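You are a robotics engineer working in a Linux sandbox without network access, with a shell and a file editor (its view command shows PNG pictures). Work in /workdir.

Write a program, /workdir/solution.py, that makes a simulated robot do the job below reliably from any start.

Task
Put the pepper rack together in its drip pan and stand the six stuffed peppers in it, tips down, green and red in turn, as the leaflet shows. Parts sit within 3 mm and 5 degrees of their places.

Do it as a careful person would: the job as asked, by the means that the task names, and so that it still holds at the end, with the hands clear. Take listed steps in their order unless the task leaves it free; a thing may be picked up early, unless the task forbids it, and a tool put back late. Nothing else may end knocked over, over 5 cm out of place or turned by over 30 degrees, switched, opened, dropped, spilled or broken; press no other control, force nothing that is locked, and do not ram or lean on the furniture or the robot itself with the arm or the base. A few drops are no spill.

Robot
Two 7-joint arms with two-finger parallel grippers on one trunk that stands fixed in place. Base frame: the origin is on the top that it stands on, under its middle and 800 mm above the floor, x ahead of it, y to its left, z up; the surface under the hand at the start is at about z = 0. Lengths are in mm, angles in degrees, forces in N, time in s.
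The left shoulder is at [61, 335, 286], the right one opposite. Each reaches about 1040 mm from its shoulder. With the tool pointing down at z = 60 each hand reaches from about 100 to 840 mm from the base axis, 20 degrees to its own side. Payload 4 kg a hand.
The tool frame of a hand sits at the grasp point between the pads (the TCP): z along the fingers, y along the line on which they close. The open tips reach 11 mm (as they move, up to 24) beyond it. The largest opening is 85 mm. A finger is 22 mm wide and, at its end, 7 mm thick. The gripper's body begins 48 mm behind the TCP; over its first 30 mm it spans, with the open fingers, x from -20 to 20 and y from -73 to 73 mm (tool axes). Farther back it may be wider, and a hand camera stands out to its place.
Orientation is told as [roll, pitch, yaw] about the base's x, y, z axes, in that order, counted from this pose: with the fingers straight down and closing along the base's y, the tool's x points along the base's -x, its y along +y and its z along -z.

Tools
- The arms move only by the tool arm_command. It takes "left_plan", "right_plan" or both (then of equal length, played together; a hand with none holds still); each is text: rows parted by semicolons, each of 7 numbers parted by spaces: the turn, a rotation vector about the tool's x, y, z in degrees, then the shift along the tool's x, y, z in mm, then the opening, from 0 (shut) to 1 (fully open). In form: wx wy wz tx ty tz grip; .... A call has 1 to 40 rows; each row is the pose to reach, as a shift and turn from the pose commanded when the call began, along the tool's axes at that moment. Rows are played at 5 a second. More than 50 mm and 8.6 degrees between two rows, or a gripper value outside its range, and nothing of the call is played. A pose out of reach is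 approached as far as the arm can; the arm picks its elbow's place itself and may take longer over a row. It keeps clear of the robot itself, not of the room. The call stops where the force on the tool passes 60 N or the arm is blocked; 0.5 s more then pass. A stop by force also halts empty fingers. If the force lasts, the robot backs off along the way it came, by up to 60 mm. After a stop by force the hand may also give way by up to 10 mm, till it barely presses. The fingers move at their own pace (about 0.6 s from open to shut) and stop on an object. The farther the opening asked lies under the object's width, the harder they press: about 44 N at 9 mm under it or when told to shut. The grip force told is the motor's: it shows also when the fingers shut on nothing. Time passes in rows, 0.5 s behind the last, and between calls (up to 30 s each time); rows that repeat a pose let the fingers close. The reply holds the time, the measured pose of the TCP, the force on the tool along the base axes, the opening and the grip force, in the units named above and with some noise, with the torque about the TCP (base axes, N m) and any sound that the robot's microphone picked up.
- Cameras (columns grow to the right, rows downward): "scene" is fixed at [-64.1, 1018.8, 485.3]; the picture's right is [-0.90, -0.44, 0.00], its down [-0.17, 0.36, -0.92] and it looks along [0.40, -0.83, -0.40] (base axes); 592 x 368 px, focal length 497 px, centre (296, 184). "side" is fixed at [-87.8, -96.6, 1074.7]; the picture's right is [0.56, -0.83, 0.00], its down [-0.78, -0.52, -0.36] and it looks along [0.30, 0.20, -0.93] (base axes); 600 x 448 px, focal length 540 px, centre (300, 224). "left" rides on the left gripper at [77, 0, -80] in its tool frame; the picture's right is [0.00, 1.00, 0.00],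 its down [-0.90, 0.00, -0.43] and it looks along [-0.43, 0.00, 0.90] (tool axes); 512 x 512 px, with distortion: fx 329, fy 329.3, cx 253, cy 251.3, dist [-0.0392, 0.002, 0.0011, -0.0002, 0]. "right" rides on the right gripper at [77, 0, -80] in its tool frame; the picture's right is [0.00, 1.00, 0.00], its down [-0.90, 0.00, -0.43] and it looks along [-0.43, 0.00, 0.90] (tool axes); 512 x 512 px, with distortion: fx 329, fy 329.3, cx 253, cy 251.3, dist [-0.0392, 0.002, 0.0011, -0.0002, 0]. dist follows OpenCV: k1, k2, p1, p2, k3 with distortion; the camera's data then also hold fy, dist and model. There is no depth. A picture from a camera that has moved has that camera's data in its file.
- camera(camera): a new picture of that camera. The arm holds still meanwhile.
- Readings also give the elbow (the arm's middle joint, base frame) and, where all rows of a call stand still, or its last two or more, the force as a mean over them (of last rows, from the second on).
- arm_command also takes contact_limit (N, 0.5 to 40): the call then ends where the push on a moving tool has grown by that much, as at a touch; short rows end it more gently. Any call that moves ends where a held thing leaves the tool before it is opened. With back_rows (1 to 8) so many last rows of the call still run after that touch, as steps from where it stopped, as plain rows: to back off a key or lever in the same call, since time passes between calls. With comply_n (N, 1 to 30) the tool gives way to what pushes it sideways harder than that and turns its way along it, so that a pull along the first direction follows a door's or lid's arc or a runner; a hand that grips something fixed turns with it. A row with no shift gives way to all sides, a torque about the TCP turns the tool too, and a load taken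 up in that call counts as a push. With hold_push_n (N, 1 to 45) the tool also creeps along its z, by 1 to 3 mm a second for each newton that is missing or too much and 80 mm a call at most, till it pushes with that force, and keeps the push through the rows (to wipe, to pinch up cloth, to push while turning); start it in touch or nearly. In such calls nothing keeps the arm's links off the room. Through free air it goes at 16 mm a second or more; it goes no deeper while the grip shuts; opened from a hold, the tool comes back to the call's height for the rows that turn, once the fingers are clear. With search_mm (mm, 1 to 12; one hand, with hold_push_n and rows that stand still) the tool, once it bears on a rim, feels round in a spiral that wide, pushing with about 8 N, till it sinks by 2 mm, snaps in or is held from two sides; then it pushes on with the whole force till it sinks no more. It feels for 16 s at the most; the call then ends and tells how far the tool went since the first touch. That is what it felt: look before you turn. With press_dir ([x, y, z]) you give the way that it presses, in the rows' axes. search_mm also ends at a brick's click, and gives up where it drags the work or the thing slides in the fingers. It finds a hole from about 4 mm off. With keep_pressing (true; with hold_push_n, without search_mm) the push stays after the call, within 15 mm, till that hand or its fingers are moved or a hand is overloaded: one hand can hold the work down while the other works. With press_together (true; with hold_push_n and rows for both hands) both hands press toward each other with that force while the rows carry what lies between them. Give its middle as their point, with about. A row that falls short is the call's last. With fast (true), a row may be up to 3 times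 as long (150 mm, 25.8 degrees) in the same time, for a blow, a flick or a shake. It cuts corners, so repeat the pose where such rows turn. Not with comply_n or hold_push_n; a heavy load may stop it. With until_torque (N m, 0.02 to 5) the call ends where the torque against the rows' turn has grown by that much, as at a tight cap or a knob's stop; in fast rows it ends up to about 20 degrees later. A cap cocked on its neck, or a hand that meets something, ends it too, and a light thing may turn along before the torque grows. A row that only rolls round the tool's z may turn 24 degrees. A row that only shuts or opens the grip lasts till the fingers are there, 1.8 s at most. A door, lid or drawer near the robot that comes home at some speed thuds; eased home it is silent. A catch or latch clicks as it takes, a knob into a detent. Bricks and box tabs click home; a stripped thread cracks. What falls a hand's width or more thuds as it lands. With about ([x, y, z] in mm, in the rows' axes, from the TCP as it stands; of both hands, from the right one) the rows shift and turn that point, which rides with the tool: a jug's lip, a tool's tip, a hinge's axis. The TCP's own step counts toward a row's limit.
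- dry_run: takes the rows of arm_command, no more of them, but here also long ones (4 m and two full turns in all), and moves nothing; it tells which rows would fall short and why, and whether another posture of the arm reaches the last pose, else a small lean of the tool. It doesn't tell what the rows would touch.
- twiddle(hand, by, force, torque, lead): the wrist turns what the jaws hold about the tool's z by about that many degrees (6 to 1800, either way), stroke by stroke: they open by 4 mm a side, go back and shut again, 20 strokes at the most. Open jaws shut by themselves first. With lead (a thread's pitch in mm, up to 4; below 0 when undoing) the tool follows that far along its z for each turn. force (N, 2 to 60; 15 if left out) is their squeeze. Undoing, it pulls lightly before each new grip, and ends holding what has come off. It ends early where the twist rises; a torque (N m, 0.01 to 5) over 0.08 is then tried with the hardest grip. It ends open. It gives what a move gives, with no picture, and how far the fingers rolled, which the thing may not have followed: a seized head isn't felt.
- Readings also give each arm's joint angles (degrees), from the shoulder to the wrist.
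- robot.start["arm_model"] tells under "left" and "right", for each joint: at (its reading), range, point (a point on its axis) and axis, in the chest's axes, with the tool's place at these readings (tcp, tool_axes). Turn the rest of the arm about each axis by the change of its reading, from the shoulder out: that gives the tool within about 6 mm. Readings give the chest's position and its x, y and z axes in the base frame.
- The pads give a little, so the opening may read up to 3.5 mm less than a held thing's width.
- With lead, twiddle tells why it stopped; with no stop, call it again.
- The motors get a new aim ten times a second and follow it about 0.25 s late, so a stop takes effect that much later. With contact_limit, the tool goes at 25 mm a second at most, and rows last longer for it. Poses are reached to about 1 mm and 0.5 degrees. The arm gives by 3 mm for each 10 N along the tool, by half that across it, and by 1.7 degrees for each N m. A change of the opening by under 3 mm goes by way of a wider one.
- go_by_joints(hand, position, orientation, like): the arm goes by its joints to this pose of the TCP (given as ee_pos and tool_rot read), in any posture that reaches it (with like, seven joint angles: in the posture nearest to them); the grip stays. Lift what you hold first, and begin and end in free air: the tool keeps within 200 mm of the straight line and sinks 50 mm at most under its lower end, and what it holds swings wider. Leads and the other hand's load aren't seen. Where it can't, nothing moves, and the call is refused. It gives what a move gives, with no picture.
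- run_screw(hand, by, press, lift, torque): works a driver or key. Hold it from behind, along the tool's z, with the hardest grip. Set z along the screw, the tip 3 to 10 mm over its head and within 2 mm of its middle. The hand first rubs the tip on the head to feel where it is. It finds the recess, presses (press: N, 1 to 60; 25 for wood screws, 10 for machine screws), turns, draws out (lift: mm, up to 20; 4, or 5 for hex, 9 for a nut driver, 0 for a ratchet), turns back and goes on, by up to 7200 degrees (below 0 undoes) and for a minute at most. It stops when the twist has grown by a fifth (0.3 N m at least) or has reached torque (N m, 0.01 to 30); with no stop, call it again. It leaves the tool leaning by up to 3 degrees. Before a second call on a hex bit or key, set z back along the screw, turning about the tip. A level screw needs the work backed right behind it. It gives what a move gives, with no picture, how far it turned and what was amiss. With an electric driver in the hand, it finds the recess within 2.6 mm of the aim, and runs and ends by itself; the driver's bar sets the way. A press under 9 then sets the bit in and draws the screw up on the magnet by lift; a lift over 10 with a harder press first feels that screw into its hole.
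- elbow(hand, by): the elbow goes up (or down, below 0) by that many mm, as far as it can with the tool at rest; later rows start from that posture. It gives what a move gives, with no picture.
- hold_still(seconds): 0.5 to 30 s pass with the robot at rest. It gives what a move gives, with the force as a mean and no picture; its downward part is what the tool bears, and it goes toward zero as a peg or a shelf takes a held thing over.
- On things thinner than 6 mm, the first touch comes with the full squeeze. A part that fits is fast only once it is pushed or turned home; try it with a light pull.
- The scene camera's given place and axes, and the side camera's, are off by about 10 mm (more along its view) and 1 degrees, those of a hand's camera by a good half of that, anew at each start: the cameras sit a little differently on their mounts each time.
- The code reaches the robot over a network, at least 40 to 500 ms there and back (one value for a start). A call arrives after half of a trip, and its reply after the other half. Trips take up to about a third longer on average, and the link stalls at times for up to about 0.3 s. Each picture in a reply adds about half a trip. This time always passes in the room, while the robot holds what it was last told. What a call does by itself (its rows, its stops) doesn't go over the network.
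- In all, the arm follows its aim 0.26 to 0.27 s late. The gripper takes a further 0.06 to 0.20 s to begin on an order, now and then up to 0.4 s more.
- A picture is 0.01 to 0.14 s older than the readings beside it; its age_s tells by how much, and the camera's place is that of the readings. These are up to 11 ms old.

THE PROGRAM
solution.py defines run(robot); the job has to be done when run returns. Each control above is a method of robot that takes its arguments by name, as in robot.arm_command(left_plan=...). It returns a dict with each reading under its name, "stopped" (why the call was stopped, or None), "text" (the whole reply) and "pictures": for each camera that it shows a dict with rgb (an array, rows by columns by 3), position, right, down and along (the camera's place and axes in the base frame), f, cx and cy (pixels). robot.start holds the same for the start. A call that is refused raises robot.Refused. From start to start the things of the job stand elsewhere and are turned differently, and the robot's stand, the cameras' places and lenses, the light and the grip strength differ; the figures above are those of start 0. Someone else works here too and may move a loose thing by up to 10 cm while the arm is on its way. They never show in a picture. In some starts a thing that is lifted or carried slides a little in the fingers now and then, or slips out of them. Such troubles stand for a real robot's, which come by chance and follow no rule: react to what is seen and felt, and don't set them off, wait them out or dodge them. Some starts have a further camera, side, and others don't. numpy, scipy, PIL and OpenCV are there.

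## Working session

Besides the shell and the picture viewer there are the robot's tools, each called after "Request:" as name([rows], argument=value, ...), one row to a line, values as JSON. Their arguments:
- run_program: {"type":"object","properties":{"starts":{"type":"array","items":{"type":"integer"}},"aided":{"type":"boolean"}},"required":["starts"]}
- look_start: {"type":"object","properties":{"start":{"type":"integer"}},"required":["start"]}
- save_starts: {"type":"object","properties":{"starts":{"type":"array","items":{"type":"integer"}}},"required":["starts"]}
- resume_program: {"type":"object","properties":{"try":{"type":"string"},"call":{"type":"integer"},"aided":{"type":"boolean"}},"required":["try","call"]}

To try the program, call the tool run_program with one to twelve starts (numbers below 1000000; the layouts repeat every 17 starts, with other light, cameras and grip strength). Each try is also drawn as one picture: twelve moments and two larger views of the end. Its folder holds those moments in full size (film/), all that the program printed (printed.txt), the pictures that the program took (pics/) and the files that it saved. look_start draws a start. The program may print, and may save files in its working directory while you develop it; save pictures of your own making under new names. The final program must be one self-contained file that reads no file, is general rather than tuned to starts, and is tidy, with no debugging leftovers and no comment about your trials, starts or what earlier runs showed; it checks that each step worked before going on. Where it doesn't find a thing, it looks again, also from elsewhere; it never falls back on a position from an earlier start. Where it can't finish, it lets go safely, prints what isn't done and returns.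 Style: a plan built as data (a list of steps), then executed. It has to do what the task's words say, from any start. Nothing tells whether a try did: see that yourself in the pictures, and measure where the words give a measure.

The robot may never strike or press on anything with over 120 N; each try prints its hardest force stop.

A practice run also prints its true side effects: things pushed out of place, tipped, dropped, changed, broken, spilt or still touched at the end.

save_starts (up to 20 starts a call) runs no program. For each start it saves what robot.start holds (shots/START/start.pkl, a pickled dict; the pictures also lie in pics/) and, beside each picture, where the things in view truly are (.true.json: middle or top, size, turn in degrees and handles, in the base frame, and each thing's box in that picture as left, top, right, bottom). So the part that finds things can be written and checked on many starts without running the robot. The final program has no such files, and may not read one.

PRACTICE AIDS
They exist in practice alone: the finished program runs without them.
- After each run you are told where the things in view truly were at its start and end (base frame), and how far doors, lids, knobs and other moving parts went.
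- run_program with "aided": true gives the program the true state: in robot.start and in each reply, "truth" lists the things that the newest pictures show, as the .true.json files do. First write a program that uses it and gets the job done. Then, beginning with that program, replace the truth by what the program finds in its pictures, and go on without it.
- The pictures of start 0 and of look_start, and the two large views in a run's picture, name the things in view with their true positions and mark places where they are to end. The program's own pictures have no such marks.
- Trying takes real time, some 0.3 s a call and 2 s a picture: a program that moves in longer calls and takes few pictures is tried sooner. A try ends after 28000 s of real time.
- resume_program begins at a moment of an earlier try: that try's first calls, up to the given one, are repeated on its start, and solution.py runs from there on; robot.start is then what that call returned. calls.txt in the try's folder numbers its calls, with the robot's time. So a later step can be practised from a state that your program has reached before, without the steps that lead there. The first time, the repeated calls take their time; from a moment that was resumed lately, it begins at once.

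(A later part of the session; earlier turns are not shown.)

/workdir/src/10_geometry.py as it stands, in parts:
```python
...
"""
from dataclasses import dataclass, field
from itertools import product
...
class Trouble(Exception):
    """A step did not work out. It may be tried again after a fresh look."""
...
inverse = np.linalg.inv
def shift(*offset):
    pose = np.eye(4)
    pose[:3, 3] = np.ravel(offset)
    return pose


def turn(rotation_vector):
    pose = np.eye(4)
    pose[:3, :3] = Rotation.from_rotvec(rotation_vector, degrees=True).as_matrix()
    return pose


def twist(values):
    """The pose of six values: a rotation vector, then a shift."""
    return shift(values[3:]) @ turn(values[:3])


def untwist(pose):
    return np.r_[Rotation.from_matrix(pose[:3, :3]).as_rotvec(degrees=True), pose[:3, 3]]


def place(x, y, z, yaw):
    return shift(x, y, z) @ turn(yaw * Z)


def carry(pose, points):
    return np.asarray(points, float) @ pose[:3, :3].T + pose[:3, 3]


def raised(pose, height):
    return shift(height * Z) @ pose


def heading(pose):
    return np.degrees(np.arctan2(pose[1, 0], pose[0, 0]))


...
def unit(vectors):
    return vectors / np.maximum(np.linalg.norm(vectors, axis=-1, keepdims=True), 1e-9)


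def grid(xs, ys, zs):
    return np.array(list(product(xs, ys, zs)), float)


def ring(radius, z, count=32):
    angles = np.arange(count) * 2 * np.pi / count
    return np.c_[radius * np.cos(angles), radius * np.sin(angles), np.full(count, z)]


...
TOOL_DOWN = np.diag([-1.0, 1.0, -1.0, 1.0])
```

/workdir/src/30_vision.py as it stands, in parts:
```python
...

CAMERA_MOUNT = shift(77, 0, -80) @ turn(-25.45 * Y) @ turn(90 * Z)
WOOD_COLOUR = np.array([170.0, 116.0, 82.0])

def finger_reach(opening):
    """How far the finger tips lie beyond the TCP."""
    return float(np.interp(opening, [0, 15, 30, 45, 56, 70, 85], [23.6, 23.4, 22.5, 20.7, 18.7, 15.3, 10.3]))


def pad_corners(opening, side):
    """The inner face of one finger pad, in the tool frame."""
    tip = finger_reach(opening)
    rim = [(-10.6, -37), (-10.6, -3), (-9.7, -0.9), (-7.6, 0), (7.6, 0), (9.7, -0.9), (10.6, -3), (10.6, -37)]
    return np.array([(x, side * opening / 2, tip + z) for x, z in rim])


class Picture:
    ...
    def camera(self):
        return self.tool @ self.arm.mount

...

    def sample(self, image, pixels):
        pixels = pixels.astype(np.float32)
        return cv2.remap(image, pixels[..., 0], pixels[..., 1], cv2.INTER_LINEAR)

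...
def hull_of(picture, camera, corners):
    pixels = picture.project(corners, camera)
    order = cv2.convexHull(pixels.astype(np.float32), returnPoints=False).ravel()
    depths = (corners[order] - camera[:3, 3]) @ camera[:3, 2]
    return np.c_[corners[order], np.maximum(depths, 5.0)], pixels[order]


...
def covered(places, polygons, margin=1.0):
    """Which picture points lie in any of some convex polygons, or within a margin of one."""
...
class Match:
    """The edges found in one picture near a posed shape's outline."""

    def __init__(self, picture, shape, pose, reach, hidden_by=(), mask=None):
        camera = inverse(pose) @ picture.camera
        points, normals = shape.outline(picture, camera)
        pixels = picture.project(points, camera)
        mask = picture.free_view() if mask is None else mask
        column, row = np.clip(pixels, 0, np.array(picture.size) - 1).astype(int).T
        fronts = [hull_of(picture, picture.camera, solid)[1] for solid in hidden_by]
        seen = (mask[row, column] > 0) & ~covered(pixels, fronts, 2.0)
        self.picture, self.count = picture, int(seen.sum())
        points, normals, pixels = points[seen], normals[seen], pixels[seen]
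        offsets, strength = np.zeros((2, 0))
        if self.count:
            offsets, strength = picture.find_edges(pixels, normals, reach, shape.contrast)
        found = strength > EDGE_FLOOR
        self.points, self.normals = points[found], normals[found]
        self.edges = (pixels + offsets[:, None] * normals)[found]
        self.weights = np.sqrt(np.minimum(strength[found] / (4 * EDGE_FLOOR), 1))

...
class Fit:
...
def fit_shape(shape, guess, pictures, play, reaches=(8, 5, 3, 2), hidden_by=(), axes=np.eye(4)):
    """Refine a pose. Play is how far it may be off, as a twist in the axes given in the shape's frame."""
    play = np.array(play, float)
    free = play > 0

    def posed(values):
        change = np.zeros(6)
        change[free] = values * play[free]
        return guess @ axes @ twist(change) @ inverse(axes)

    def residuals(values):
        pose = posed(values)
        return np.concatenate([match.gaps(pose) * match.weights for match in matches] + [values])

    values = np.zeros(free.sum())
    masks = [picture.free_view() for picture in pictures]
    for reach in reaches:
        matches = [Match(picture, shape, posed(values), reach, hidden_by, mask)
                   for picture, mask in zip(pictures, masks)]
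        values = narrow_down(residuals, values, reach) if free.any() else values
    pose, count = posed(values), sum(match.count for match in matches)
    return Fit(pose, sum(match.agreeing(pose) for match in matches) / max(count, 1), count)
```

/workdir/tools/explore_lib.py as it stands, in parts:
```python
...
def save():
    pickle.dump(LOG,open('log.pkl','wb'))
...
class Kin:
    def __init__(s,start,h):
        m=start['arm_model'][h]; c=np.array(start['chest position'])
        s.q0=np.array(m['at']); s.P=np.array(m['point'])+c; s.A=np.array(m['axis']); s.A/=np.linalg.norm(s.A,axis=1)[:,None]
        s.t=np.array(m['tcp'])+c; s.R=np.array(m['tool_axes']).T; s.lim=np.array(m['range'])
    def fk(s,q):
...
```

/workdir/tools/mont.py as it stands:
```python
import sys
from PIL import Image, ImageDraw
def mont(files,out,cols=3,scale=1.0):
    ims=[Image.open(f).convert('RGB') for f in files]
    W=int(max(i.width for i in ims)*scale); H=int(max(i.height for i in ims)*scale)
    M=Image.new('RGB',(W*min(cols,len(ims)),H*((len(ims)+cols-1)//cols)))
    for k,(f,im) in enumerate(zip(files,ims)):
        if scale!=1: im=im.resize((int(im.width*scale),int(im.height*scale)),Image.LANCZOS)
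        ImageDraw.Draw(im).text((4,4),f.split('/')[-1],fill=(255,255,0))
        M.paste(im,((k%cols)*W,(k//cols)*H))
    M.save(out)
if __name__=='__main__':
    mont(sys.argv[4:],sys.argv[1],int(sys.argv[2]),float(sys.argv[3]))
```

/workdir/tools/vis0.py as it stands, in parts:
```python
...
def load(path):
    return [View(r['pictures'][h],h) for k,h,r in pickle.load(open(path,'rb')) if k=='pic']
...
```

```bash
cd /workdir; p=runs/004_start0/pics; python3 tools/mont.py view/a.png 3 1 $p/005_left.png $p/017_left.png $p/025_left.png $p/034_left.png $p/036_left.png $p/038_left.png $p/045_left.png $p/058_right.png $p/061_right.png
python3 - <<'E'
import json,glob
for s in range(17):
    T={}
    for f in glob.glob(f'shots/{s}/pics/*.true.json'):
        for t in json.load(open(f))['things']: T[(t['name'],tuple(t['centre']))]=t
    o=[]
    for n in ('drip pan','rack board','holed rack plate','rack leg','pepper board','leaflet'):
        for (m,c),t in sorted(T.items()):
            if m==n: o.append('%s(%d,%d,%d|%d%s)'%(n.split()[-1][:3] if n!='pepper board' else 'pb',*c,t['yaw'],' t%d'%t['tilt'] if t['tilt'] else ''))
    print(s,' '.join(o))
E
```

```text
0 pan(294,104,10|-157) pla(311,481,22|-78) leg(193,507,44|-78) leg(213,409,44|-78) pb(316,-237,6|-101) lea(519,463,133|-90)
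1 pan(354,120,10|135) pla(442,477,22|-92) leg(331,431,44|-92) leg(334,531,44|-92) pb(421,-233,6|-94) lea(632,483,133|-87)
2 pan(450,89,10|-176) boa(319,429,13|-86) pla(369,433,22|-86) leg(256,475,44|-86) leg(262,376,44|-86) pb(306,-281,6|-113) lea(577,416,133|-90)
3 pan(289,66,10|-10) pla(350,358,22|-84) leg(236,396,44|-84) leg(247,296,44|-84) pb(302,-278,6|-103) lea(551,406,133|-88)
4 pan(431,6,10|131) boa(348,350,13|-95) pla(320,485,10|176 t9) leg(284,306,44|-95) leg(293,406,44|-95) pb(403,-320,6|-84) lea(592,390,133|-90)
5 pan(457,79,10|-179) boa(381,383,13|-102) pla(430,373,22|-102) leg(312,347,44|-102) leg(333,445,44|-102) pb(446,-222,6|-120) lea(637,485,133|-89)
6 pan(247,102,10|-138) boa(298,475,13|-88) pla(347,477,22|-88) leg(236,523,44|-88) leg(239,423,44|-88) pb(332,-231,6|-100) lea(544,465,133|-89)
7 pan(371,71,10|-5) boa(298,409,13|-85) pla(214,202,6|175) leg(233,453,44|-85) leg(243,354,44|-85) pb(311,-265,6|-73) lea(553,436,133|-90)
8 pan(505,51,10|158) boa(384,364,13|-94) pla(434,360,22|-94) leg(321,318,44|-94) leg(328,418,44|-94) pb(342,-332,6|-88)
9 pan(396,36,10|147) boa(300,430,13|-77) pla(349,442,22|-77) leg(231,466,44|-77) leg(253,368,44|-77) pb(390,-284,6|-86) lea(570,417,133|-87)
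10 pan(483,-93,10|59) boa(400,245,13|-90) pla(306,56,6|-7) leg(340,195,44|-90) leg(340,295,44|-90) pb(465,-404,6|-87) lea(642,290,133|-90)
11 pan(385,100,10|-29) boa(415,454,13|-89) pla(465,455,22|-89) leg(354,503,44|-89) leg(356,403,44|-89) pb(386,-220,6|-80) lea(642,490,133|-90)
12 pan(450,101,10|11) boa(351,457,13|-102) pla(368,229,6|-6) leg(282,421,44|-102) leg(303,519,44|-102) pb(351,-235,6|-92) lea(628,463,133|-90)
13 pan(502,106,10|41) boa(394,456,13|-98) pla(309,470,14|171) leg(327,415,44|-98) leg(341,514,44|-98) pb(417,-237,6|-99) lea(642,490,133|-90)
14 pan(233,29,10|-90) pla(366,180,15|98 t4) leg(227,402,44|-85) leg(236,302,44|-85) pb(283,-332,6|-87) lea(534,388,133|-88)
15 pan(328,-40,10|94) pla(400,298,22|-90) leg(290,347,44|-90) leg(291,247,44|-90) pb(300,-376,6|-89) lea(590,298,133|-93)
16 pan(414,76,10|169) boa(373,439,13|-99) pla(423,431,22|-99) leg(306,399,44|-99) leg(322,498,44|-99) pb(356,-230,6|-78) lea(626,465,133|-90)
```

View /workdir/view/a.png

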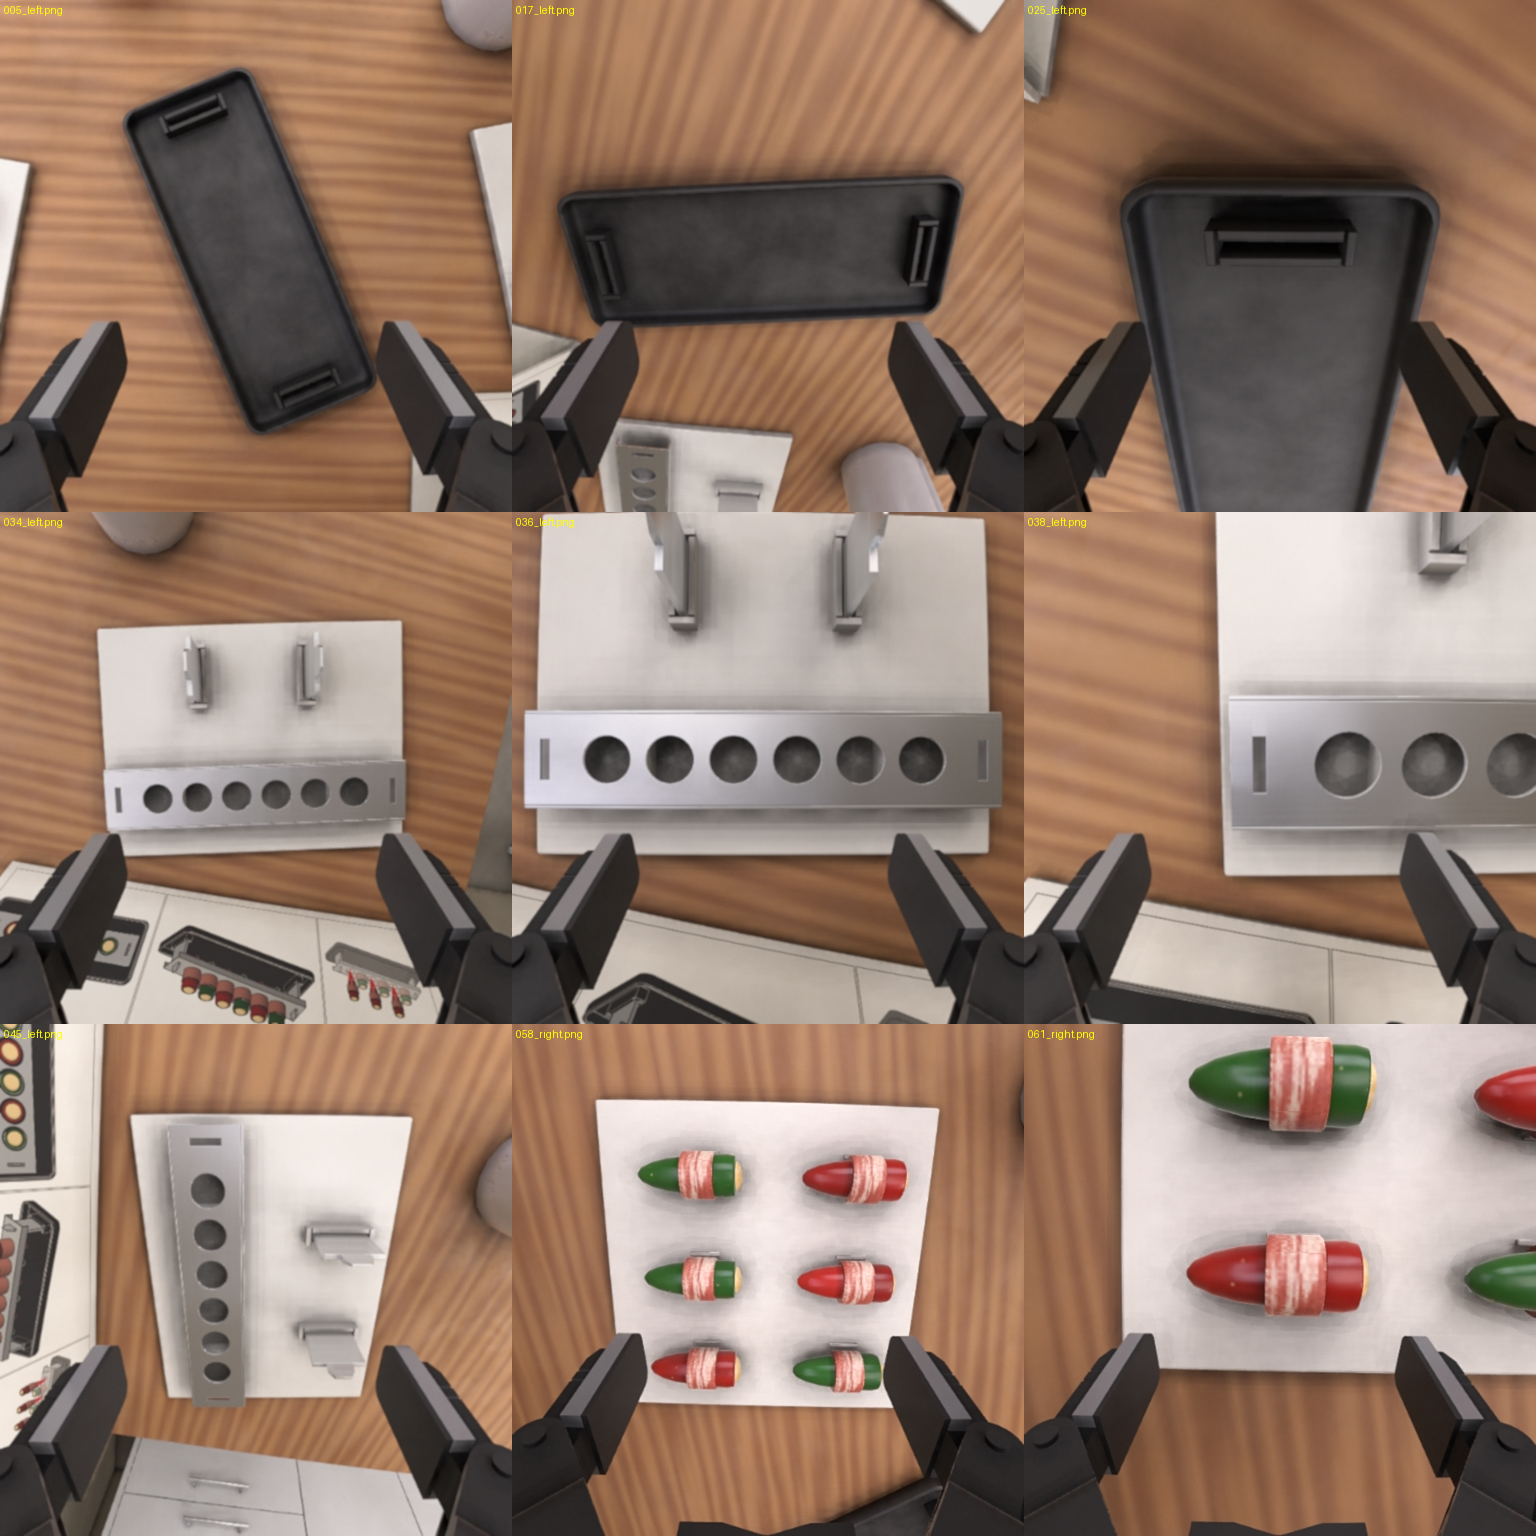

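```bash
cd /workdir; cat > src/20_chain.py <<'E'


# ---------------------------------------------------------------------------------------------
# The shape of an arm
# ---------------------------------------------------------------------------------------------

def finger_reach(opening):
    """How far the finger tips lie beyond the TCP."""
    return float(np.interp(opening, [0, 15, 30, 45, 56, 70, 85], [23.6, 23.4, 22.5, 20.7, 18.7, 15.3, 10.3]))


def hand_balls(opening):
    """Balls (x, y, z, radius) in the tool frame that stand for the fingers, the gripper and its camera."""
    half, tip = opening / 2, finger_reach(opening)
    finger = [(x, half + 3.7, tip - 3.7, 3.7) for x in (-7, 0, 7)]
    finger += [(x, half + radius, tip - back, radius) for x in (-5, 5) for back, radius in ((14, 6.5), (27, 8))]
    finger += [(0, half + 8, tip - 48, 18), (0, half / 2 + 28, -68, 22), (77, 32, -92, 20), (0, 20, -90, 30)]
    middle = [(77, 0, -92, 20), (55, 0, -118, 26), (0, 0, -120, 42), (0, 0, -165, 48), (0, 0, -210, 50)]
    return np.r_[finger, np.multiply(finger, [1, -1, 1, 1]), middle]


def moved_balls(poses, balls):
    """Balls carried by a pose, or by each of a stack of poses."""
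    centres = balls[:, :3] @ np.swapaxes(poses[..., :3, :3], -1, -2) + poses[..., None, :3, 3]
    return np.concatenate([centres, np.broadcast_to(balls[:, 3:], centres.shape[:-1] + (1,))], axis=-1)


def gap_between(balls, others):
    offsets = balls[..., :, None, :3] - others[..., None, :, :3]
    return (np.linalg.norm(offsets, axis=-1) - balls[..., :, None, 3] - others[..., None, :, 3]).min(axis=(-1, -2))


@dataclass
class Box:
    pose: np.ndarray
    half: tuple

    def moved(self, pose):
        return Box(pose @ self.pose, self.half)

    def corners(self):
        return carry(self.pose, grid(*[(-half, half) for half in self.half]))

    def gap(self, balls):
        beyond = np.abs((balls[..., :3] - self.pose[:3, 3]) @ self.pose[:3, :3]) - self.half
        outside = np.linalg.norm(np.maximum(beyond, 0), axis=-1) + np.minimum(beyond.max(axis=-1), 0)
        return (outside - balls[..., 3]).min(axis=-1)


def block(xs, ys, zs):
    spans = np.array([xs, ys, zs], float)
    return Box(shift(spans.mean(axis=1)), tuple(np.ptp(spans, axis=1) / 2))


class Chain:
    """One arm's joints. Its methods take stacks of postures, each of seven joint angles."""

    LINKS = [(0, 1, 62), (1, 3, 62), (3, 5, 58), (5, 6, 55)]

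    def __init__(self, start, name):
        model = start["arm_model"][name]
        chest = pose_of(np.transpose(start["chest axes"]), start["chest position"])
        self.zero = np.array(model["at"], float)
        self.points = carry(chest, model["point"])
        self.axes = unit(np.array(model["axis"]) @ chest[:3, :3].T)
        self.tool = chest @ pose_of(np.transpose(model["tool_axes"]), model["tcp"])
        self.lowest, self.highest = np.array(model["range"], float).T
        self.lowest[5] = 8.0

    def forward(self, postures):
        """The tool's poses, a point on each joint's axis, and the axes."""
        angles = np.radians(postures - self.zero)[..., None, None]
        skew = np.cross(np.eye(3), self.axes[:, None])
        turns = np.eye(3) + np.sin(angles) * skew + (1 - np.cos(angles)) * (skew @ skew)
        steps = np.zeros(turns.shape[:2] + (4, 4))
        steps[..., :3, :3], steps[..., 3, 3] = turns, 1
        steps[..., :3, 3] = self.points - np.einsum("njab,jb->nja", turns, self.points)
        for joint in range(1, 7):
            steps[:, joint] = steps[:, joint - 1] @ steps[:, joint]
        points = np.einsum("njab,jb->nja", steps[..., :3, :3], self.points) + steps[..., :3, 3]
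        return steps[:, 6] @ self.tool, points, np.einsum("njab,jb->nja", steps[..., :3, :3], self.axes)

    def follow(self, postures, targets, rounds=3, freedom=np.ones(7)):
        """The postures at some targets, got with the least joint motion, and whether they are within reach."""
        for _ in range(rounds + 1):
            tools, points, axes = self.forward(postures)
            turns = Rotation.from_matrix(targets[..., :3, :3] @ np.swapaxes(tools[:, :3, :3], 1, 2))
            errors = np.c_[(targets[..., :3, 3] - tools[:, :3, 3]) / 1000, turns.as_rotvec()]
            effects = np.concatenate([np.cross(axes, tools[:, None, :3, 3] - points) / 1000, axes], axis=2)
            effects *= freedom[:, None]
            pulls = np.linalg.solve(np.swapaxes(effects, 1, 2) @ effects + 1e-5 * np.eye(6), errors[..., None])
            steps = np.degrees(effects @ pulls)[..., 0] * freedom
            postures = postures + steps / np.maximum(np.abs(steps).max(axis=1, keepdims=True) / 20, 1)
        return postures, np.linalg.norm(errors, axis=1) < 2e-3

    def solve(self, targets, swivels):
        """Postures with the elbow up, each swung out by about its swivel angle."""
        seeds = np.tile([0.0, 20, 0, 100, 0, 60, 0], (len(targets), 1))
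        seeds[:, 2] = swivels
        tools = self.forward(seeds)[0]
        across = np.swapaxes(tools[:, :3, :3], 1, 2) @ targets[:, :3, :3]
        seeds[:, 6] = np.degrees(np.arctan2(across[:, 1, 0], across[:, 0, 0])) * np.sign(self.axes[6] @ self.tool[:3, 2])
        postures, reached = self.follow(seeds, targets, 16, np.array([1, 1, 0.1, 1, 1, 1, 1]))
        postures[:, 6] = (postures[:, 6] + 180) % 360 - 180
        return postures, reached

    def play(self, postures):
        """How far the joints are from the ends of their ranges."""
        return np.minimum(postures - self.lowest, self.highest - postures).min(axis=-1)

    def link_balls(self, points):
        """Balls along the links: first six for the foot, then six for each link towards the wrist."""
        points = points.copy()
        points[:, 0, 2] = 0
        shares = np.linspace(0, 1, 6)[:, None]
        runs = [np.pad(points[:, a, None] * (1 - shares) + points[:, b, None] * shares, [(0, 0), (0, 0), (0, 1)],
                       constant_values=radius) for a, b, radius in self.LINKS]
        return np.concatenate(runs, axis=1)
E
python3 - <<'E'
import re
p='/workdir/src/10_geometry.py'; s=open(p).read()
s=s.replace('''def twist(values):''','''def pose_of(axes, position):
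    pose = shift(position)
    pose[:3, :3] = Rotation.from_matrix(axes).as_matrix()
    return pose


def twist(values):''')
open(p,'w').write(s)
p='/workdir/src/30_vision.py'; s=open(p).read()
a=s.index('def finger_reach'); b=s.index('def pad_corners')
open(p,'w').write(s[:a]+s[b:])
E
cat > tools/t.py <<'E'
for f in ('10_geometry','20_chain'): exec(open(f'src/{f}.py').read())
import pickle,time
from PIL import Image
tiles=[]
for s in (0,3,8,5):
  st=pickle.load(open(f'shots/{s}/start.pkl','rb'))
  for cam in ('scene','side'):
    if cam not in st['pictures']: continue
    p=st['pictures'][cam]; C=pose_of(np.c_[p['right'],p['down'],p['along']],p['position'])
    im=cv2.resize(np.array(p['rgb']),None,fx=2.5,fy=2.5,interpolation=cv2.INTER_CUBIC)
    for h in('left','right'):
        ch=Chain(st,h); T,P,A=ch.forward(np.array([st[h+'_joint angles']]))
        B=np.r_[moved_balls(T[0],hand_balls(85)),ch.link_balls(P)[0]]
        L=carry(inverse(C),B[:,:3])
        for l,r in zip(L,B[:,3]):
            if l[2]>100: cv2.circle(im,(int((l[0]/l[2]*p['f']+p['cx'])*2.5),int((l[1]/l[2]*p['f']+p['cy'])*2.5)),int(r/l[2]*p['f']*2.5),(0,255,0),1)
    Image.fromarray(im).save(f'view/b_{s}_{cam}.png')
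E
python3 tools/t.py; ls view/b_*
```

```text
view/b_0_scene.png
view/b_0_side.png
view/b_3_scene.png
view/b_3_side.png
view/b_5_scene.png
view/b_5_side.png
view/b_8_scene.png
view/b_8_side.png
```

View /workdir/view/b_0_side.png

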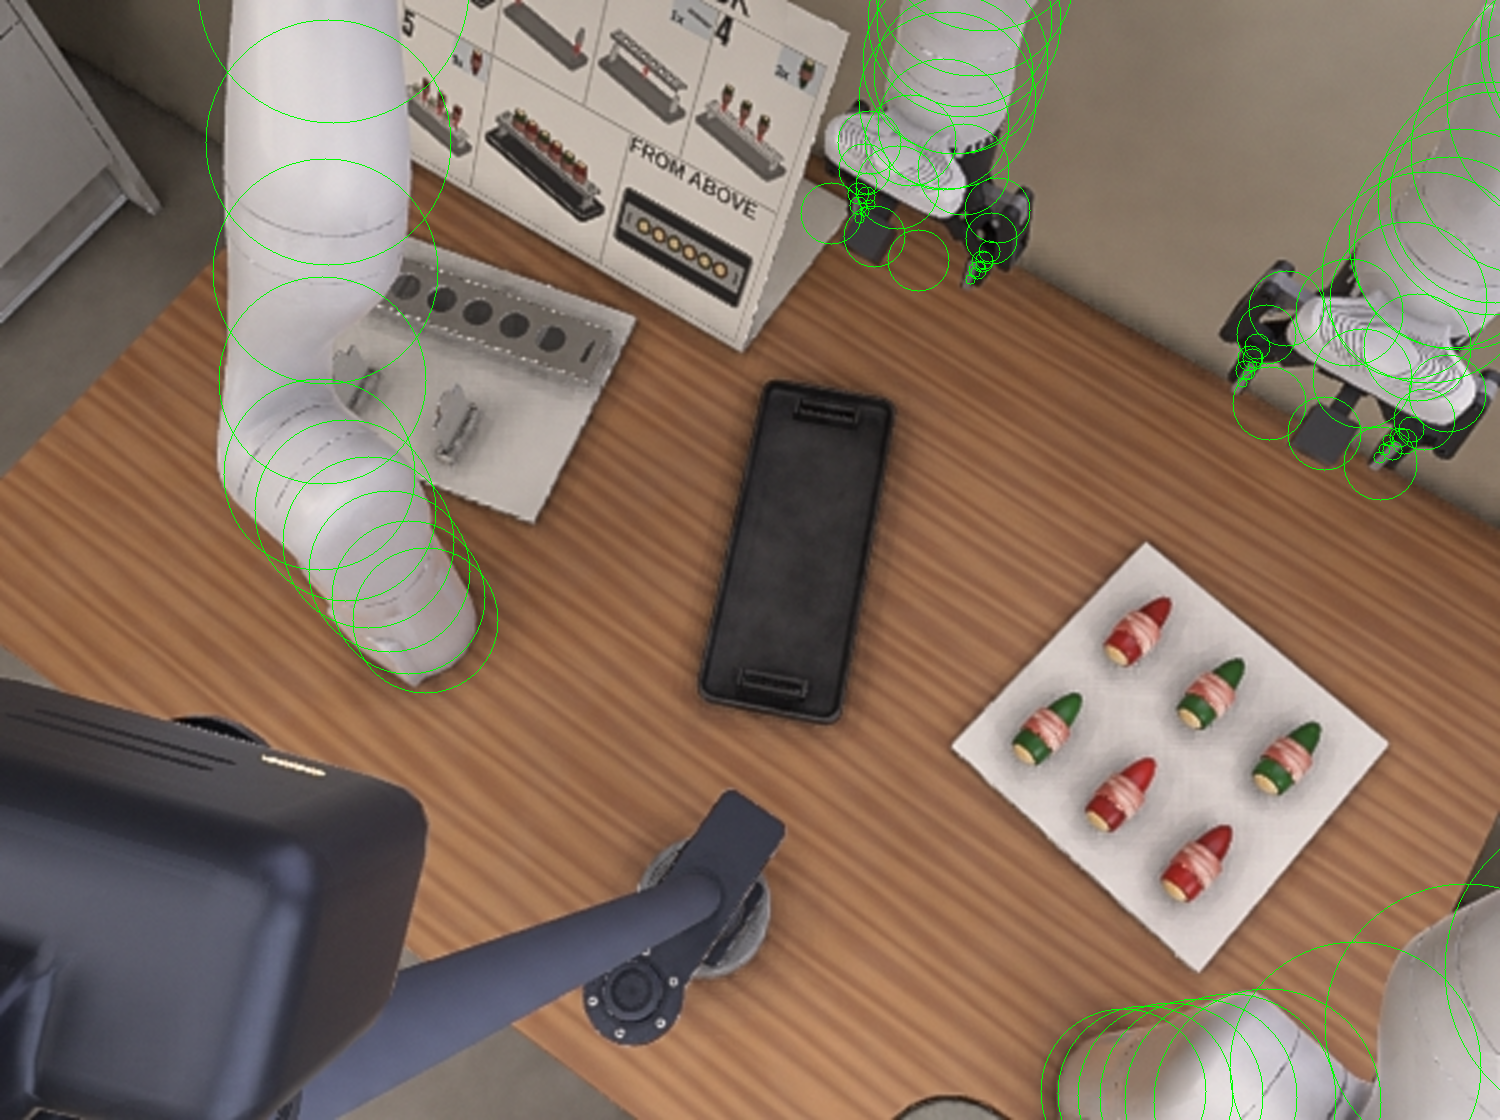

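```bash
cd /workdir; python3 - <<'E'
p='/workdir/src/20_chain.py'; s=open(p).read()
s=s.replace("(0, half / 2 + 28, -68, 22), (77, 32, -92, 20), (0, 20, -90, 30)]","(0, half / 2 + 28, -68, 22), (0, 20, -90, 30), (56, 28, -158, 22)]")
s=s.replace("middle = [(77, 0, -92, 20), (55, 0, -118, 26), (0, 0, -120, 42), (0, 0, -165, 48), (0, 0, -210, 50)]","middle = [(82, 0, -92, 23), (50, 0, -112, 20), (56, 0, -158, 22), (0, 0, -120, 42), (0, 0, -165, 46)]")
s=s.replace("LINKS = [(0, 1, 62), (1, 3, 62), (3, 5, 58), (5, 6, 55)]","LINKS = [(0, 1, 55), (1, 3, 56), (3, 5, 54), (5, 6, 48)]")
open(p,'w').write(s)
E
python3 tools/t.py; python3 - <<'E'
from PIL import Image
ims=[Image.open(f'/workdir/view/b_{s}_scene.png').crop((350,0,1480,560)) for s in (0,3,8)]
M=Image.new('RGB',(1130,1680))
for k,i in enumerate(ims): M.paste(i,(0,560*k))
M.save('/workdir/view/a.png')
E
```

```text
(no output)
```

View /workdir/view/a.png

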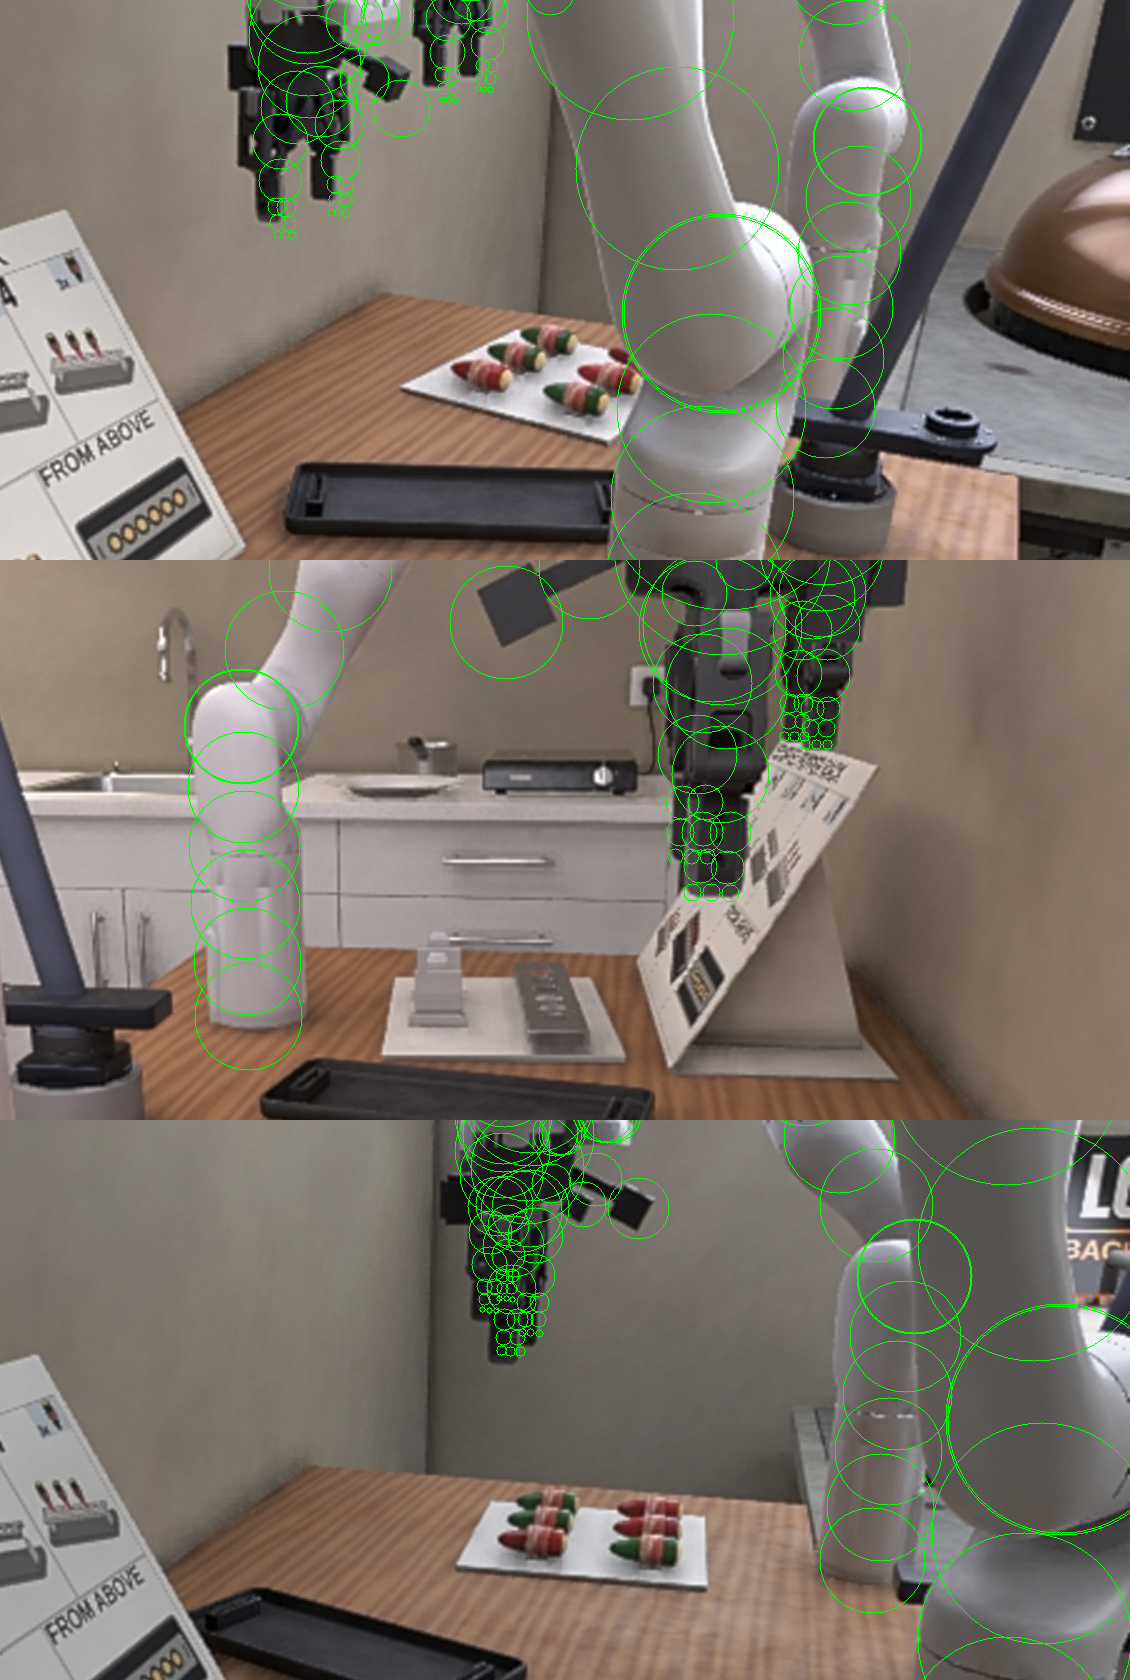

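```bash
cd /workdir; python3 - <<'E'
p='/workdir/src/20_chain.py'; s=open(p).read()
s=s.replace("""    middle = [(82, 0, -92, 23), (50, 0, -112, 20), (56, 0, -158, 22), (0, 0, -120, 42), (0, 0, -165, 46)]
""","""    middle = [(82, 0, -93, 23), (50, 0, -112, 20), (-36, 0, -100, 21), (56, 0, -158, 22)]
    middle += [(0, 0, -120, 42), (0, 0, -165, 46)]
""")
s=s.replace("""        seeds[:, 6] = np.degrees(np.arctan2(across[:, 1, 0], across[:, 0, 0])) * np.sign(self.axes[6] @ self.tool[:3, 2])
""","""        seeds[:, 6] = heading(across) * np.sign(self.axes[6] @ self.tool[:3, 2])
""")
open(p,'w').write(s)
p='/workdir/src/10_geometry.py'; s=open(p).read()
s=s.replace("np.arctan2(pose[1, 0], pose[0, 0])","np.arctan2(pose[..., 1, 0], pose[..., 0, 0])")
s=s.replace('''def place(x''','''def between(first, second, share):
    return first @ twist(share * untwist(inverse(first) @ second))


def place(x''')
s=s.replace("import dataclass, field","import dataclass, field, replace")
open(p,'w').write(s)

p='/workdir/src/30_vision.py'; s=open(p).read()
a=s.index('def pad_corners'); b=s.index('    def sample(self')
s=s[:a]+'''def hand_solids(opening):
    """Convex solids in the tool frame that enclose the fingers and the front of the gripper."""
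    half, tip = opening / 2, finger_reach(opening)
    solids = [grid((-35, 35), (-40, 40), (-75, -66))]
    for side in (-1, 1):
        solids.append(grid((-12, 12), (side * (half - 0.7), side * (half + 9)), (tip + 1.5, tip - 40)))
        solids.append(grid((-12, 12), (side * half, side * (half + 14)), (tip - 7, tip - 40)))
        solids.append(np.r_[grid((-20, 20), (side * (half - 4), side * (half + 24)), [tip - 36]),
                            grid((-20, 20), (side * 5, side * 75), [-70])])
    return solids


class Picture:
    """A hand camera's picture, without its distortion and balanced on the colour of the table."""

    def __init__(self, data, arm):
        self.arm, self.tool = arm, arm.pose
        self.focal = np.array([data["f"], data.get("fy", data["f"])], float)
        self.centre = np.array([data["cx"], data["cy"]], float)
        lens = np.array([[self.focal[0], 0, self.centre[0]], [0, self.focal[1], self.centre[1]], [0, 0, 1]])
        raw = np.asarray(data["rgb"], np.float32)
        self.size = raw.shape[1::-1]
        maps = cv2.initUndistortRectifyMap(lens, np.array(data.get("dist", [0] * 5), float), None, lens,
                                           self.size, cv2.CV_32FC1)
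        self.rgb = cv2.remap(raw, *maps, cv2.INTER_CUBIC, borderMode=cv2.BORDER_REPLICATE) * self._gains(raw)
        self.fingers = [carry(each.pose, solid) for each in (arm, arm.other) for solid in hand_solids(each.width)]
        self.links = np.r_[arm.balls()[:12], arm.other.balls()]

    @staticmethod
    def _gains(raw):
        red, green, blue = np.moveaxis(raw[::4, ::4], 2, 0)
        share = (green - blue) / np.maximum(red - blue, 1)
        wood = (red > 1.45 * blue) & (red > 45) & (share > 0.2) & (share < 0.6)
        if wood.mean() < 0.03:
            return np.ones(3, np.float32)
        return (WOOD_COLOUR / np.median(raw[::4, ::4][wood], axis=0)).astype(np.float32)

    @property
    def camera(self):
        return self.tool @ self.arm.mount

    def project(self, points, camera=None):
        camera = self.camera if camera is None else camera
        local = (points - camera[:3, 3]) @ camera[:3, :3]
        return local[..., :2] / np.maximum(local[..., 2:], 5.0) * self.focal + self.centre

    def free_view(self, hidden_by=()):
        """The mask of the pixels that neither the robot nor any of some convex solids covers."""
        mask = np.zeros(self.size[::-1], np.uint8)
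        mask[4:-4, 4:-4] = 1
        camera = self.camera
        for solid in self.fingers + list(hidden_by):
            if carry(inverse(camera), solid)[:, 2].min() > -20:
                cv2.fillConvexPoly(mask, cv2.convexHull(self.project(solid).round().astype(np.int32)), 0)
        for ball in self.links[self.links[:, 3] >= 20]:
            rim = ball[:3] + ring(ball[3], 0, 12) @ camera[:3, :3].T
            if (ball[:3] - camera[:3, 3]) @ camera[:3, 2] > ball[3]:
                cv2.fillConvexPoly(mask, self.project(rim).astype(np.int32), 0)
        return cv2.erode(mask, np.ones((3, 3), np.uint8))

'''+s[b:]
s=s.replace('''    def __init__(self, picture, shape, pose, reach, hidden_by=(), mask=None):''','''    def __init__(self, picture, shape, pose, reach, mask):''')
s=s.replace('''        mask = picture.free_view() if mask is None else mask
''','')
s=s.replace('''        fronts = [hull_of(picture, picture.camera, solid)[1] for solid in hidden_by]
        seen = (mask[row, column] > 0) & ~covered(pixels, fronts, 2.0)
''','''        seen = mask[row, column] > 0
''')
s=s.replace('''    masks = [picture.free_view() for picture in pictures]
    for reach in reaches:
        matches = [Match(picture, shape, posed(values), reach, hidden_by, mask)
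                   for picture, mask in zip(pictures, masks)]
''','''    masks = [picture.free_view(hidden_by) for picture in pictures]
    for reach in reaches:
        matches = [Match(picture, shape, posed(values), reach, mask) for picture, mask in zip(pictures, masks)]
''')
open(p,'w').write(s)
E
cat > src/40_arm.py <<'E'


# ---------------------------------------------------------------------------------------------
# An arm and its basic moves
# ---------------------------------------------------------------------------------------------

FULL_OPENING = 85.0


class Arm:
    """One arm: its readings, the part in its hand (posed in the tool frame) and its commands."""

    def __init__(self, robot, name):
        self.robot, self.name, self.chain = robot, name, Chain(robot.start, name)
        self.mount, self.other, self.load = CAMERA_MOUNT, None, None
        self._read(robot.start)
        self.aim, self.opening = self.pose, min(self.width, FULL_OPENING)

    def _read(self, reply):
        axes = Rotation.from_euler("xyz", reply[f"{self.name}_tool_rot"], degrees=True).as_matrix()
        self.pose = pose_of(axes, reply[f"{self.name}_ee_pos"]) @ TOOL_DOWN
        self.joints = np.array(reply[f"{self.name}_joint angles"], float)
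        self.width = float(reply[f"{self.name}_width"])

    def _call(self, command, target, **arguments):
        """Send a command and take in its reply. Tells whether the command was cut short."""
        try:
            reply = command(**arguments)
        except self.robot.Refused as refusal:
            raise Trouble(f"the {self.name} arm refused a move: {refusal}") from refusal
        self._read(reply)
        self.other._read(reply)
        short = any("out of reach" in key for key in reply)
        self.aim = self.pose if short or reply["stopped"] else between(target, self.pose, 0.3)
        for arm in (self, self.other):
            if arm.load and arm.width < arm.opening + 1.5:
                lost, arm.load = arm.load, None
                raise Trouble(f"the {lost.kind.name} slipped out of the {arm.name} hand")
        if short:
            raise Trouble(f"the {self.name} arm fell short of its aim")
        return bool(reply["stopped"])

    def _rows(self, poses, step):
        """Rows of at most a step each along some poses: as many as one call takes, and the poses left over."""
        marks = np.array([np.zeros(6)] + [untwist(inverse(self.aim) @ pose) for pose in poses])
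        count = 1 + max(1, np.argmax(np.r_[np.linalg.norm(marks[1:, :3], axis=1) > 170, True]))
        changes = np.diff(marks[:count], axis=0)
        lengths = np.maximum(np.linalg.norm(changes[:, :3], axis=1) / 8, np.linalg.norm(changes[:, 3:], axis=1) / step)
        ends = np.r_[0, np.cumsum(lengths + 1e-6)]
        stops = np.linspace(0, ends[-1], int(np.ceil(ends[-1])) + 1)[1:39]
        rows = np.transpose([np.interp(stops, ends, column) for column in marks[:count].T])
        return rows, poses[int((ends[1:] < stops[-1] + 1e-9).sum()):]

    def _play(self, rows, **options):
        plan = "; ".join(" ".join(f"{value:.3f}" for value in (*row, self.opening / FULL_OPENING)) for row in rows)
        return self._call(self.robot.arm_command, self.aim @ twist(rows[-1]), **{f"{self.name}_plan": plan}, **options)

    def move(self, *poses, step=40.0):
        """Go through free air, in straight lines from pose to pose."""
        while len(poses):
            rows, poses = self._rows(poses, step)
            if self._play(rows if len(poses) else np.r_[rows, rows[-1:], rows[-1:]]):
                raise Trouble(f"the {self.name} arm was stopped on its way")

    def feel(self, *poses, force):
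        """Go slowly through some poses, up to a touch of the given force. Tells whether there was one."""
        while len(poses):
            rows, poses = self._rows(poses, 4.0)
            if self._play(rows, contact_limit=force):
                return True
        return False

    def swing(self, posture):
        """Go by the joints to a posture."""
        target = self.chain.forward(posture[None])[0][0]
        angles = Rotation.from_matrix((target @ TOOL_DOWN)[:3, :3]).as_euler("xyz", degrees=True)
        if self._call(self.robot.go_by_joints, target, hand=self.name, position=target[:3, 3].tolist(),
                      orientation=angles.tolist(), like=posture.tolist()):
            raise Trouble(f"the {self.name} arm was stopped on its way")
        self._call(self.robot.hold_still, self.aim, seconds=0.5)

    def set_fingers(self, opening):
        if abs(opening - self.opening) > 0.5:
            self.opening = opening
            self._play(np.zeros((2, 6)))

    def let_go(self, opening):
        self.load = None
        self.set_fingers(opening)

    def look(self):
        return Picture(self.robot.camera(camera=self.name)["pictures"][self.name], self)

    def balls(self):
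        links = self.chain.link_balls(self.chain.forward(self.joints[None])[1])[0]
        return np.r_[links, moved_balls(self.pose, hand_balls(self.width))]

    def carried(self):
        """The part in the hand, posed in the base frame."""
        return replace(self.load, pose=self.pose @ self.load.pose)


# ---------------------------------------------------------------------------------------------
# Choosing postures and routes
# ---------------------------------------------------------------------------------------------

SWIVELS = (-50, -25, 0, 25)
TRAVEL_MARGIN = 18.0
TABLE_TOP = block((-500, 1500), (-1500, 1500), (-100, 0))
MAST = block((-150, 85), (-50, 50), (0, 125)), block((-150, 30), (-40, 40), (0, 900))
BEHIND_AND_BESIDE = block((-400, -120), (-1500, 1500), (0, 900)), block((-400, 1500), (-1200, -800), (0, 900))


class Planner:
    """Rates the courses that an arm might take among the room's furniture and the things on the table.

    A course is a list of tool poses: the arm travels to the first and goes on in straight lines.
    """

    def __init__(self, arm, furniture, things, opening=None, load=None, others=None):
        self.arm, self.chain = arm, arm.chain
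        self.furniture, self.things = [*MAST, *BEHIND_AND_BESIDE, *furniture], [TABLE_TOP, *things]
        self.hand = hand_balls(arm.width if opening is None else opening)
        load = load or arm.load
        self.load = moved_balls(load.pose, load.kind.balls) if load else np.zeros((0, 4))
        self.others = (arm.other.balls() if others is None else others) * [1, 1, 1, 1.25]

    def gaps(self, postures, with_load):
        """For each posture: the room left towards furniture and robot, and towards table and things."""
        tools, points, _ = self.chain.forward(postures)
        links, hand = self.chain.link_balls(points), moved_balls(tools, np.r_[self.hand, self.load])
        moving = np.concatenate([links[:, 7:], hand], axis=1)
        wide = [box.gap(moving) - 8 for box in self.furniture]
        wide += [gap_between(moving, self.others), gap_between(hand, links[:, :10]) - 12]
        bare = moving if with_load else moving[:, :moving.shape[1] - len(self.load)]
        return np.min(wide, axis=0), np.min([box.gap(bare) for box in self.things], axis=0)

    def _costs(self, postures, courses):
        """The cost of going along each course from a posture at its start: infinite where it can't be done."""
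        worst = np.full((3, len(postures)), np.inf)
        for index in range(courses.shape[1]):
            postures, reached = self.chain.follow(postures, courses[:, index], 5 if index else 1)
            play = np.where(reached, self.chain.play(postures), -1)
            worst = np.minimum(worst, [play, *self.gaps(postures, False)])
        play, wide, close = worst
        costs = np.maximum(14 - play, 0) / 2 + np.maximum(40 - wide, 0) / 8 + np.maximum(4 - close, 0)
        return np.where((play > 3) & (wide > 0) & (close > 0.3), costs, np.inf)

    def rate(self, courses):
        """For each course: its cost, in about the seconds that it takes, and the best posture to start it in."""
        courses = np.repeat(np.array(courses), len(SWIVELS), axis=0)
        swivels = np.resize(SWIVELS, len(courses))
        postures, reached = self.chain.solve(courses[:, 0], swivels)
        costs = np.abs(postures - self.arm.joints).max(axis=1) / 40 + np.abs(swivels + 10) / 40
        usable = reached & (self.chain.play(postures) > 3)
        costs[~usable] = np.inf
        if usable.any():
            costs[usable] += self._costs(postures[usable], courses[usable])
        best = costs.reshape(-1, len(SWIVELS)).argmin(axis=1) + np.arange(0, len(costs), len(SWIVELS))
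        return costs[best], postures[best]

    def _clear(self, path):
        gaps = np.min(self.gaps(path, True), axis=0) - TRAVEL_MARGIN
        left, ahead = (np.cumsum(np.r_[0, np.abs(np.diff(way, axis=0)).max(axis=1)]) for way in (path, path[::-1]))
        allowed = np.minimum(np.minimum(gaps[0] + left / 2, gaps[-1] + ahead[::-1] / 2) - 2, 0)
        return (gaps >= allowed).all() and self.chain.play(path[1:]).min() > min(2, self.chain.play(path[0]) - 1)

    def _lifted(self, posture, height):
        tool = self.chain.forward(posture[None])[0][0]
        return self.chain.follow(posture[None], raised(tool, height), 8)[0][0]

    def _routes(self, goal):
        """Lists of postures from here to a goal, the shortest first."""
        start = self.arm.joints
        yield [start, goal]
        for height in (50, 120, 220):
            above_start, above_goal = self._lifted(start, height), self._lifted(goal, height)
            yield from ([start, above_goal, goal], [start, above_start, goal], [start, above_start, above_goal, goal])
        for height, share in product((50, 150), (0.5, 0, 1)):
            home = np.r_[0, 5, 0, 105, 0, 70, start[6] + share * (goal[6] - start[6])]
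            yield [start, self._lifted(start, height), home, self._lifted(goal, height), goal]

    def _glides(self, tools, course, goal):
        """Whether rows along some tool poses keep clear and end in a posture about as good as the goal."""
        path = [self.arm.joints]
        for tool in tools:
            posture, reached = self.chain.follow(path[-1][None], tool, 2)
            if not reached[0]:
                return False
            path.append(posture[0])
        got, planned = self._costs(np.array([path[-1], goal]), np.array([course, course]))
        elbows = self.chain.forward(np.array([path[-1], goal]))[1][:, 3]
        return self._clear(np.array(path)) and got < planned + 2.5 and np.linalg.norm(elbows[0] - elbows[1]) < 170

    def travel(self, courses, extra_costs=0.0):
        """Go to the start of the best course that can be reached. Returns its index."""
        costs, postures = self.rate(courses)
        costs = costs + extra_costs
        for index in np.argsort(costs)[:min(8, np.isfinite(costs).sum())]:
            for route in self._routes(postures[index]):
                stretches = [np.linspace(first, second, int(np.abs(second - first).max() / 3) + 2)[1:]
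                             for first, second in zip(route, route[1:])]
                path = np.concatenate([route[:1], *stretches])
                if not self._clear(path):
                    continue
                tools = [*self.chain.forward(path[1:])[0][:-1], courses[index][0]]
                if self._glides(tools, courses[index], route[-1]):
                    self.arm.move(*tools)
                else:
                    for posture in route[1:]:
                        self.arm.swing(posture)
                return index
        raise Trouble(f"the {self.arm.name} arm has no clear way to its goal")


def viewpoint(target, reach, yaw, slant):
    """The tool pose whose camera sees a point from some way off, looking down at a slant from the vertical."""
    tool = turn(yaw * Z) @ TOOL_DOWN @ turn((CAMERA_TILT - slant - 5) * Y)
    spot = carry(tool @ CAMERA_MOUNT @ turn(5 * X), reach * Z)
    return shift(target - spot) @ tool
E
sed -i 's/^CAMERA_MOUNT = shift(77, 0, -80) @ turn(-25.45 \* Y) @ turn(90 \* Z)/CAMERA_TILT = 25.45\nCAMERA_MOUNT = shift(77, 0, -80) @ turn(-CAMERA_TILT * Y) @ turn(90 * Z)/' src/30_vision.py
cat > tools/t.py <<'E'
import glob
for f in sorted(glob.glob('src/[1-4]*.py')): exec(open(f).read())
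np.set_printoptions(precision=2,suppress=True)
for sl in (0,20,50):
    T=viewpoint(np.array([300,0,0.]),400,0,sl); C=T@CAMERA_MOUNT; l=carry(inverse(C),[300,0,0]); print(T[:3,3],T[:3,2],C[:3,3],l[:2]/l[2]*329+256)
E
python3 tools/t.py
```

```text
[344.2    0.   298.14] [-0.35  0.   -0.94] [300.   0. 400.] [256.   227.22]
[239.56   0.   295.27] [-0.01  0.   -1.  ] [163.19   0.   375.88] [256.   227.22]
[100.02   0.   225.5 ] [ 0.49  0.   -0.87] [ -6.42   0.   257.12] [256.   227.22]
```

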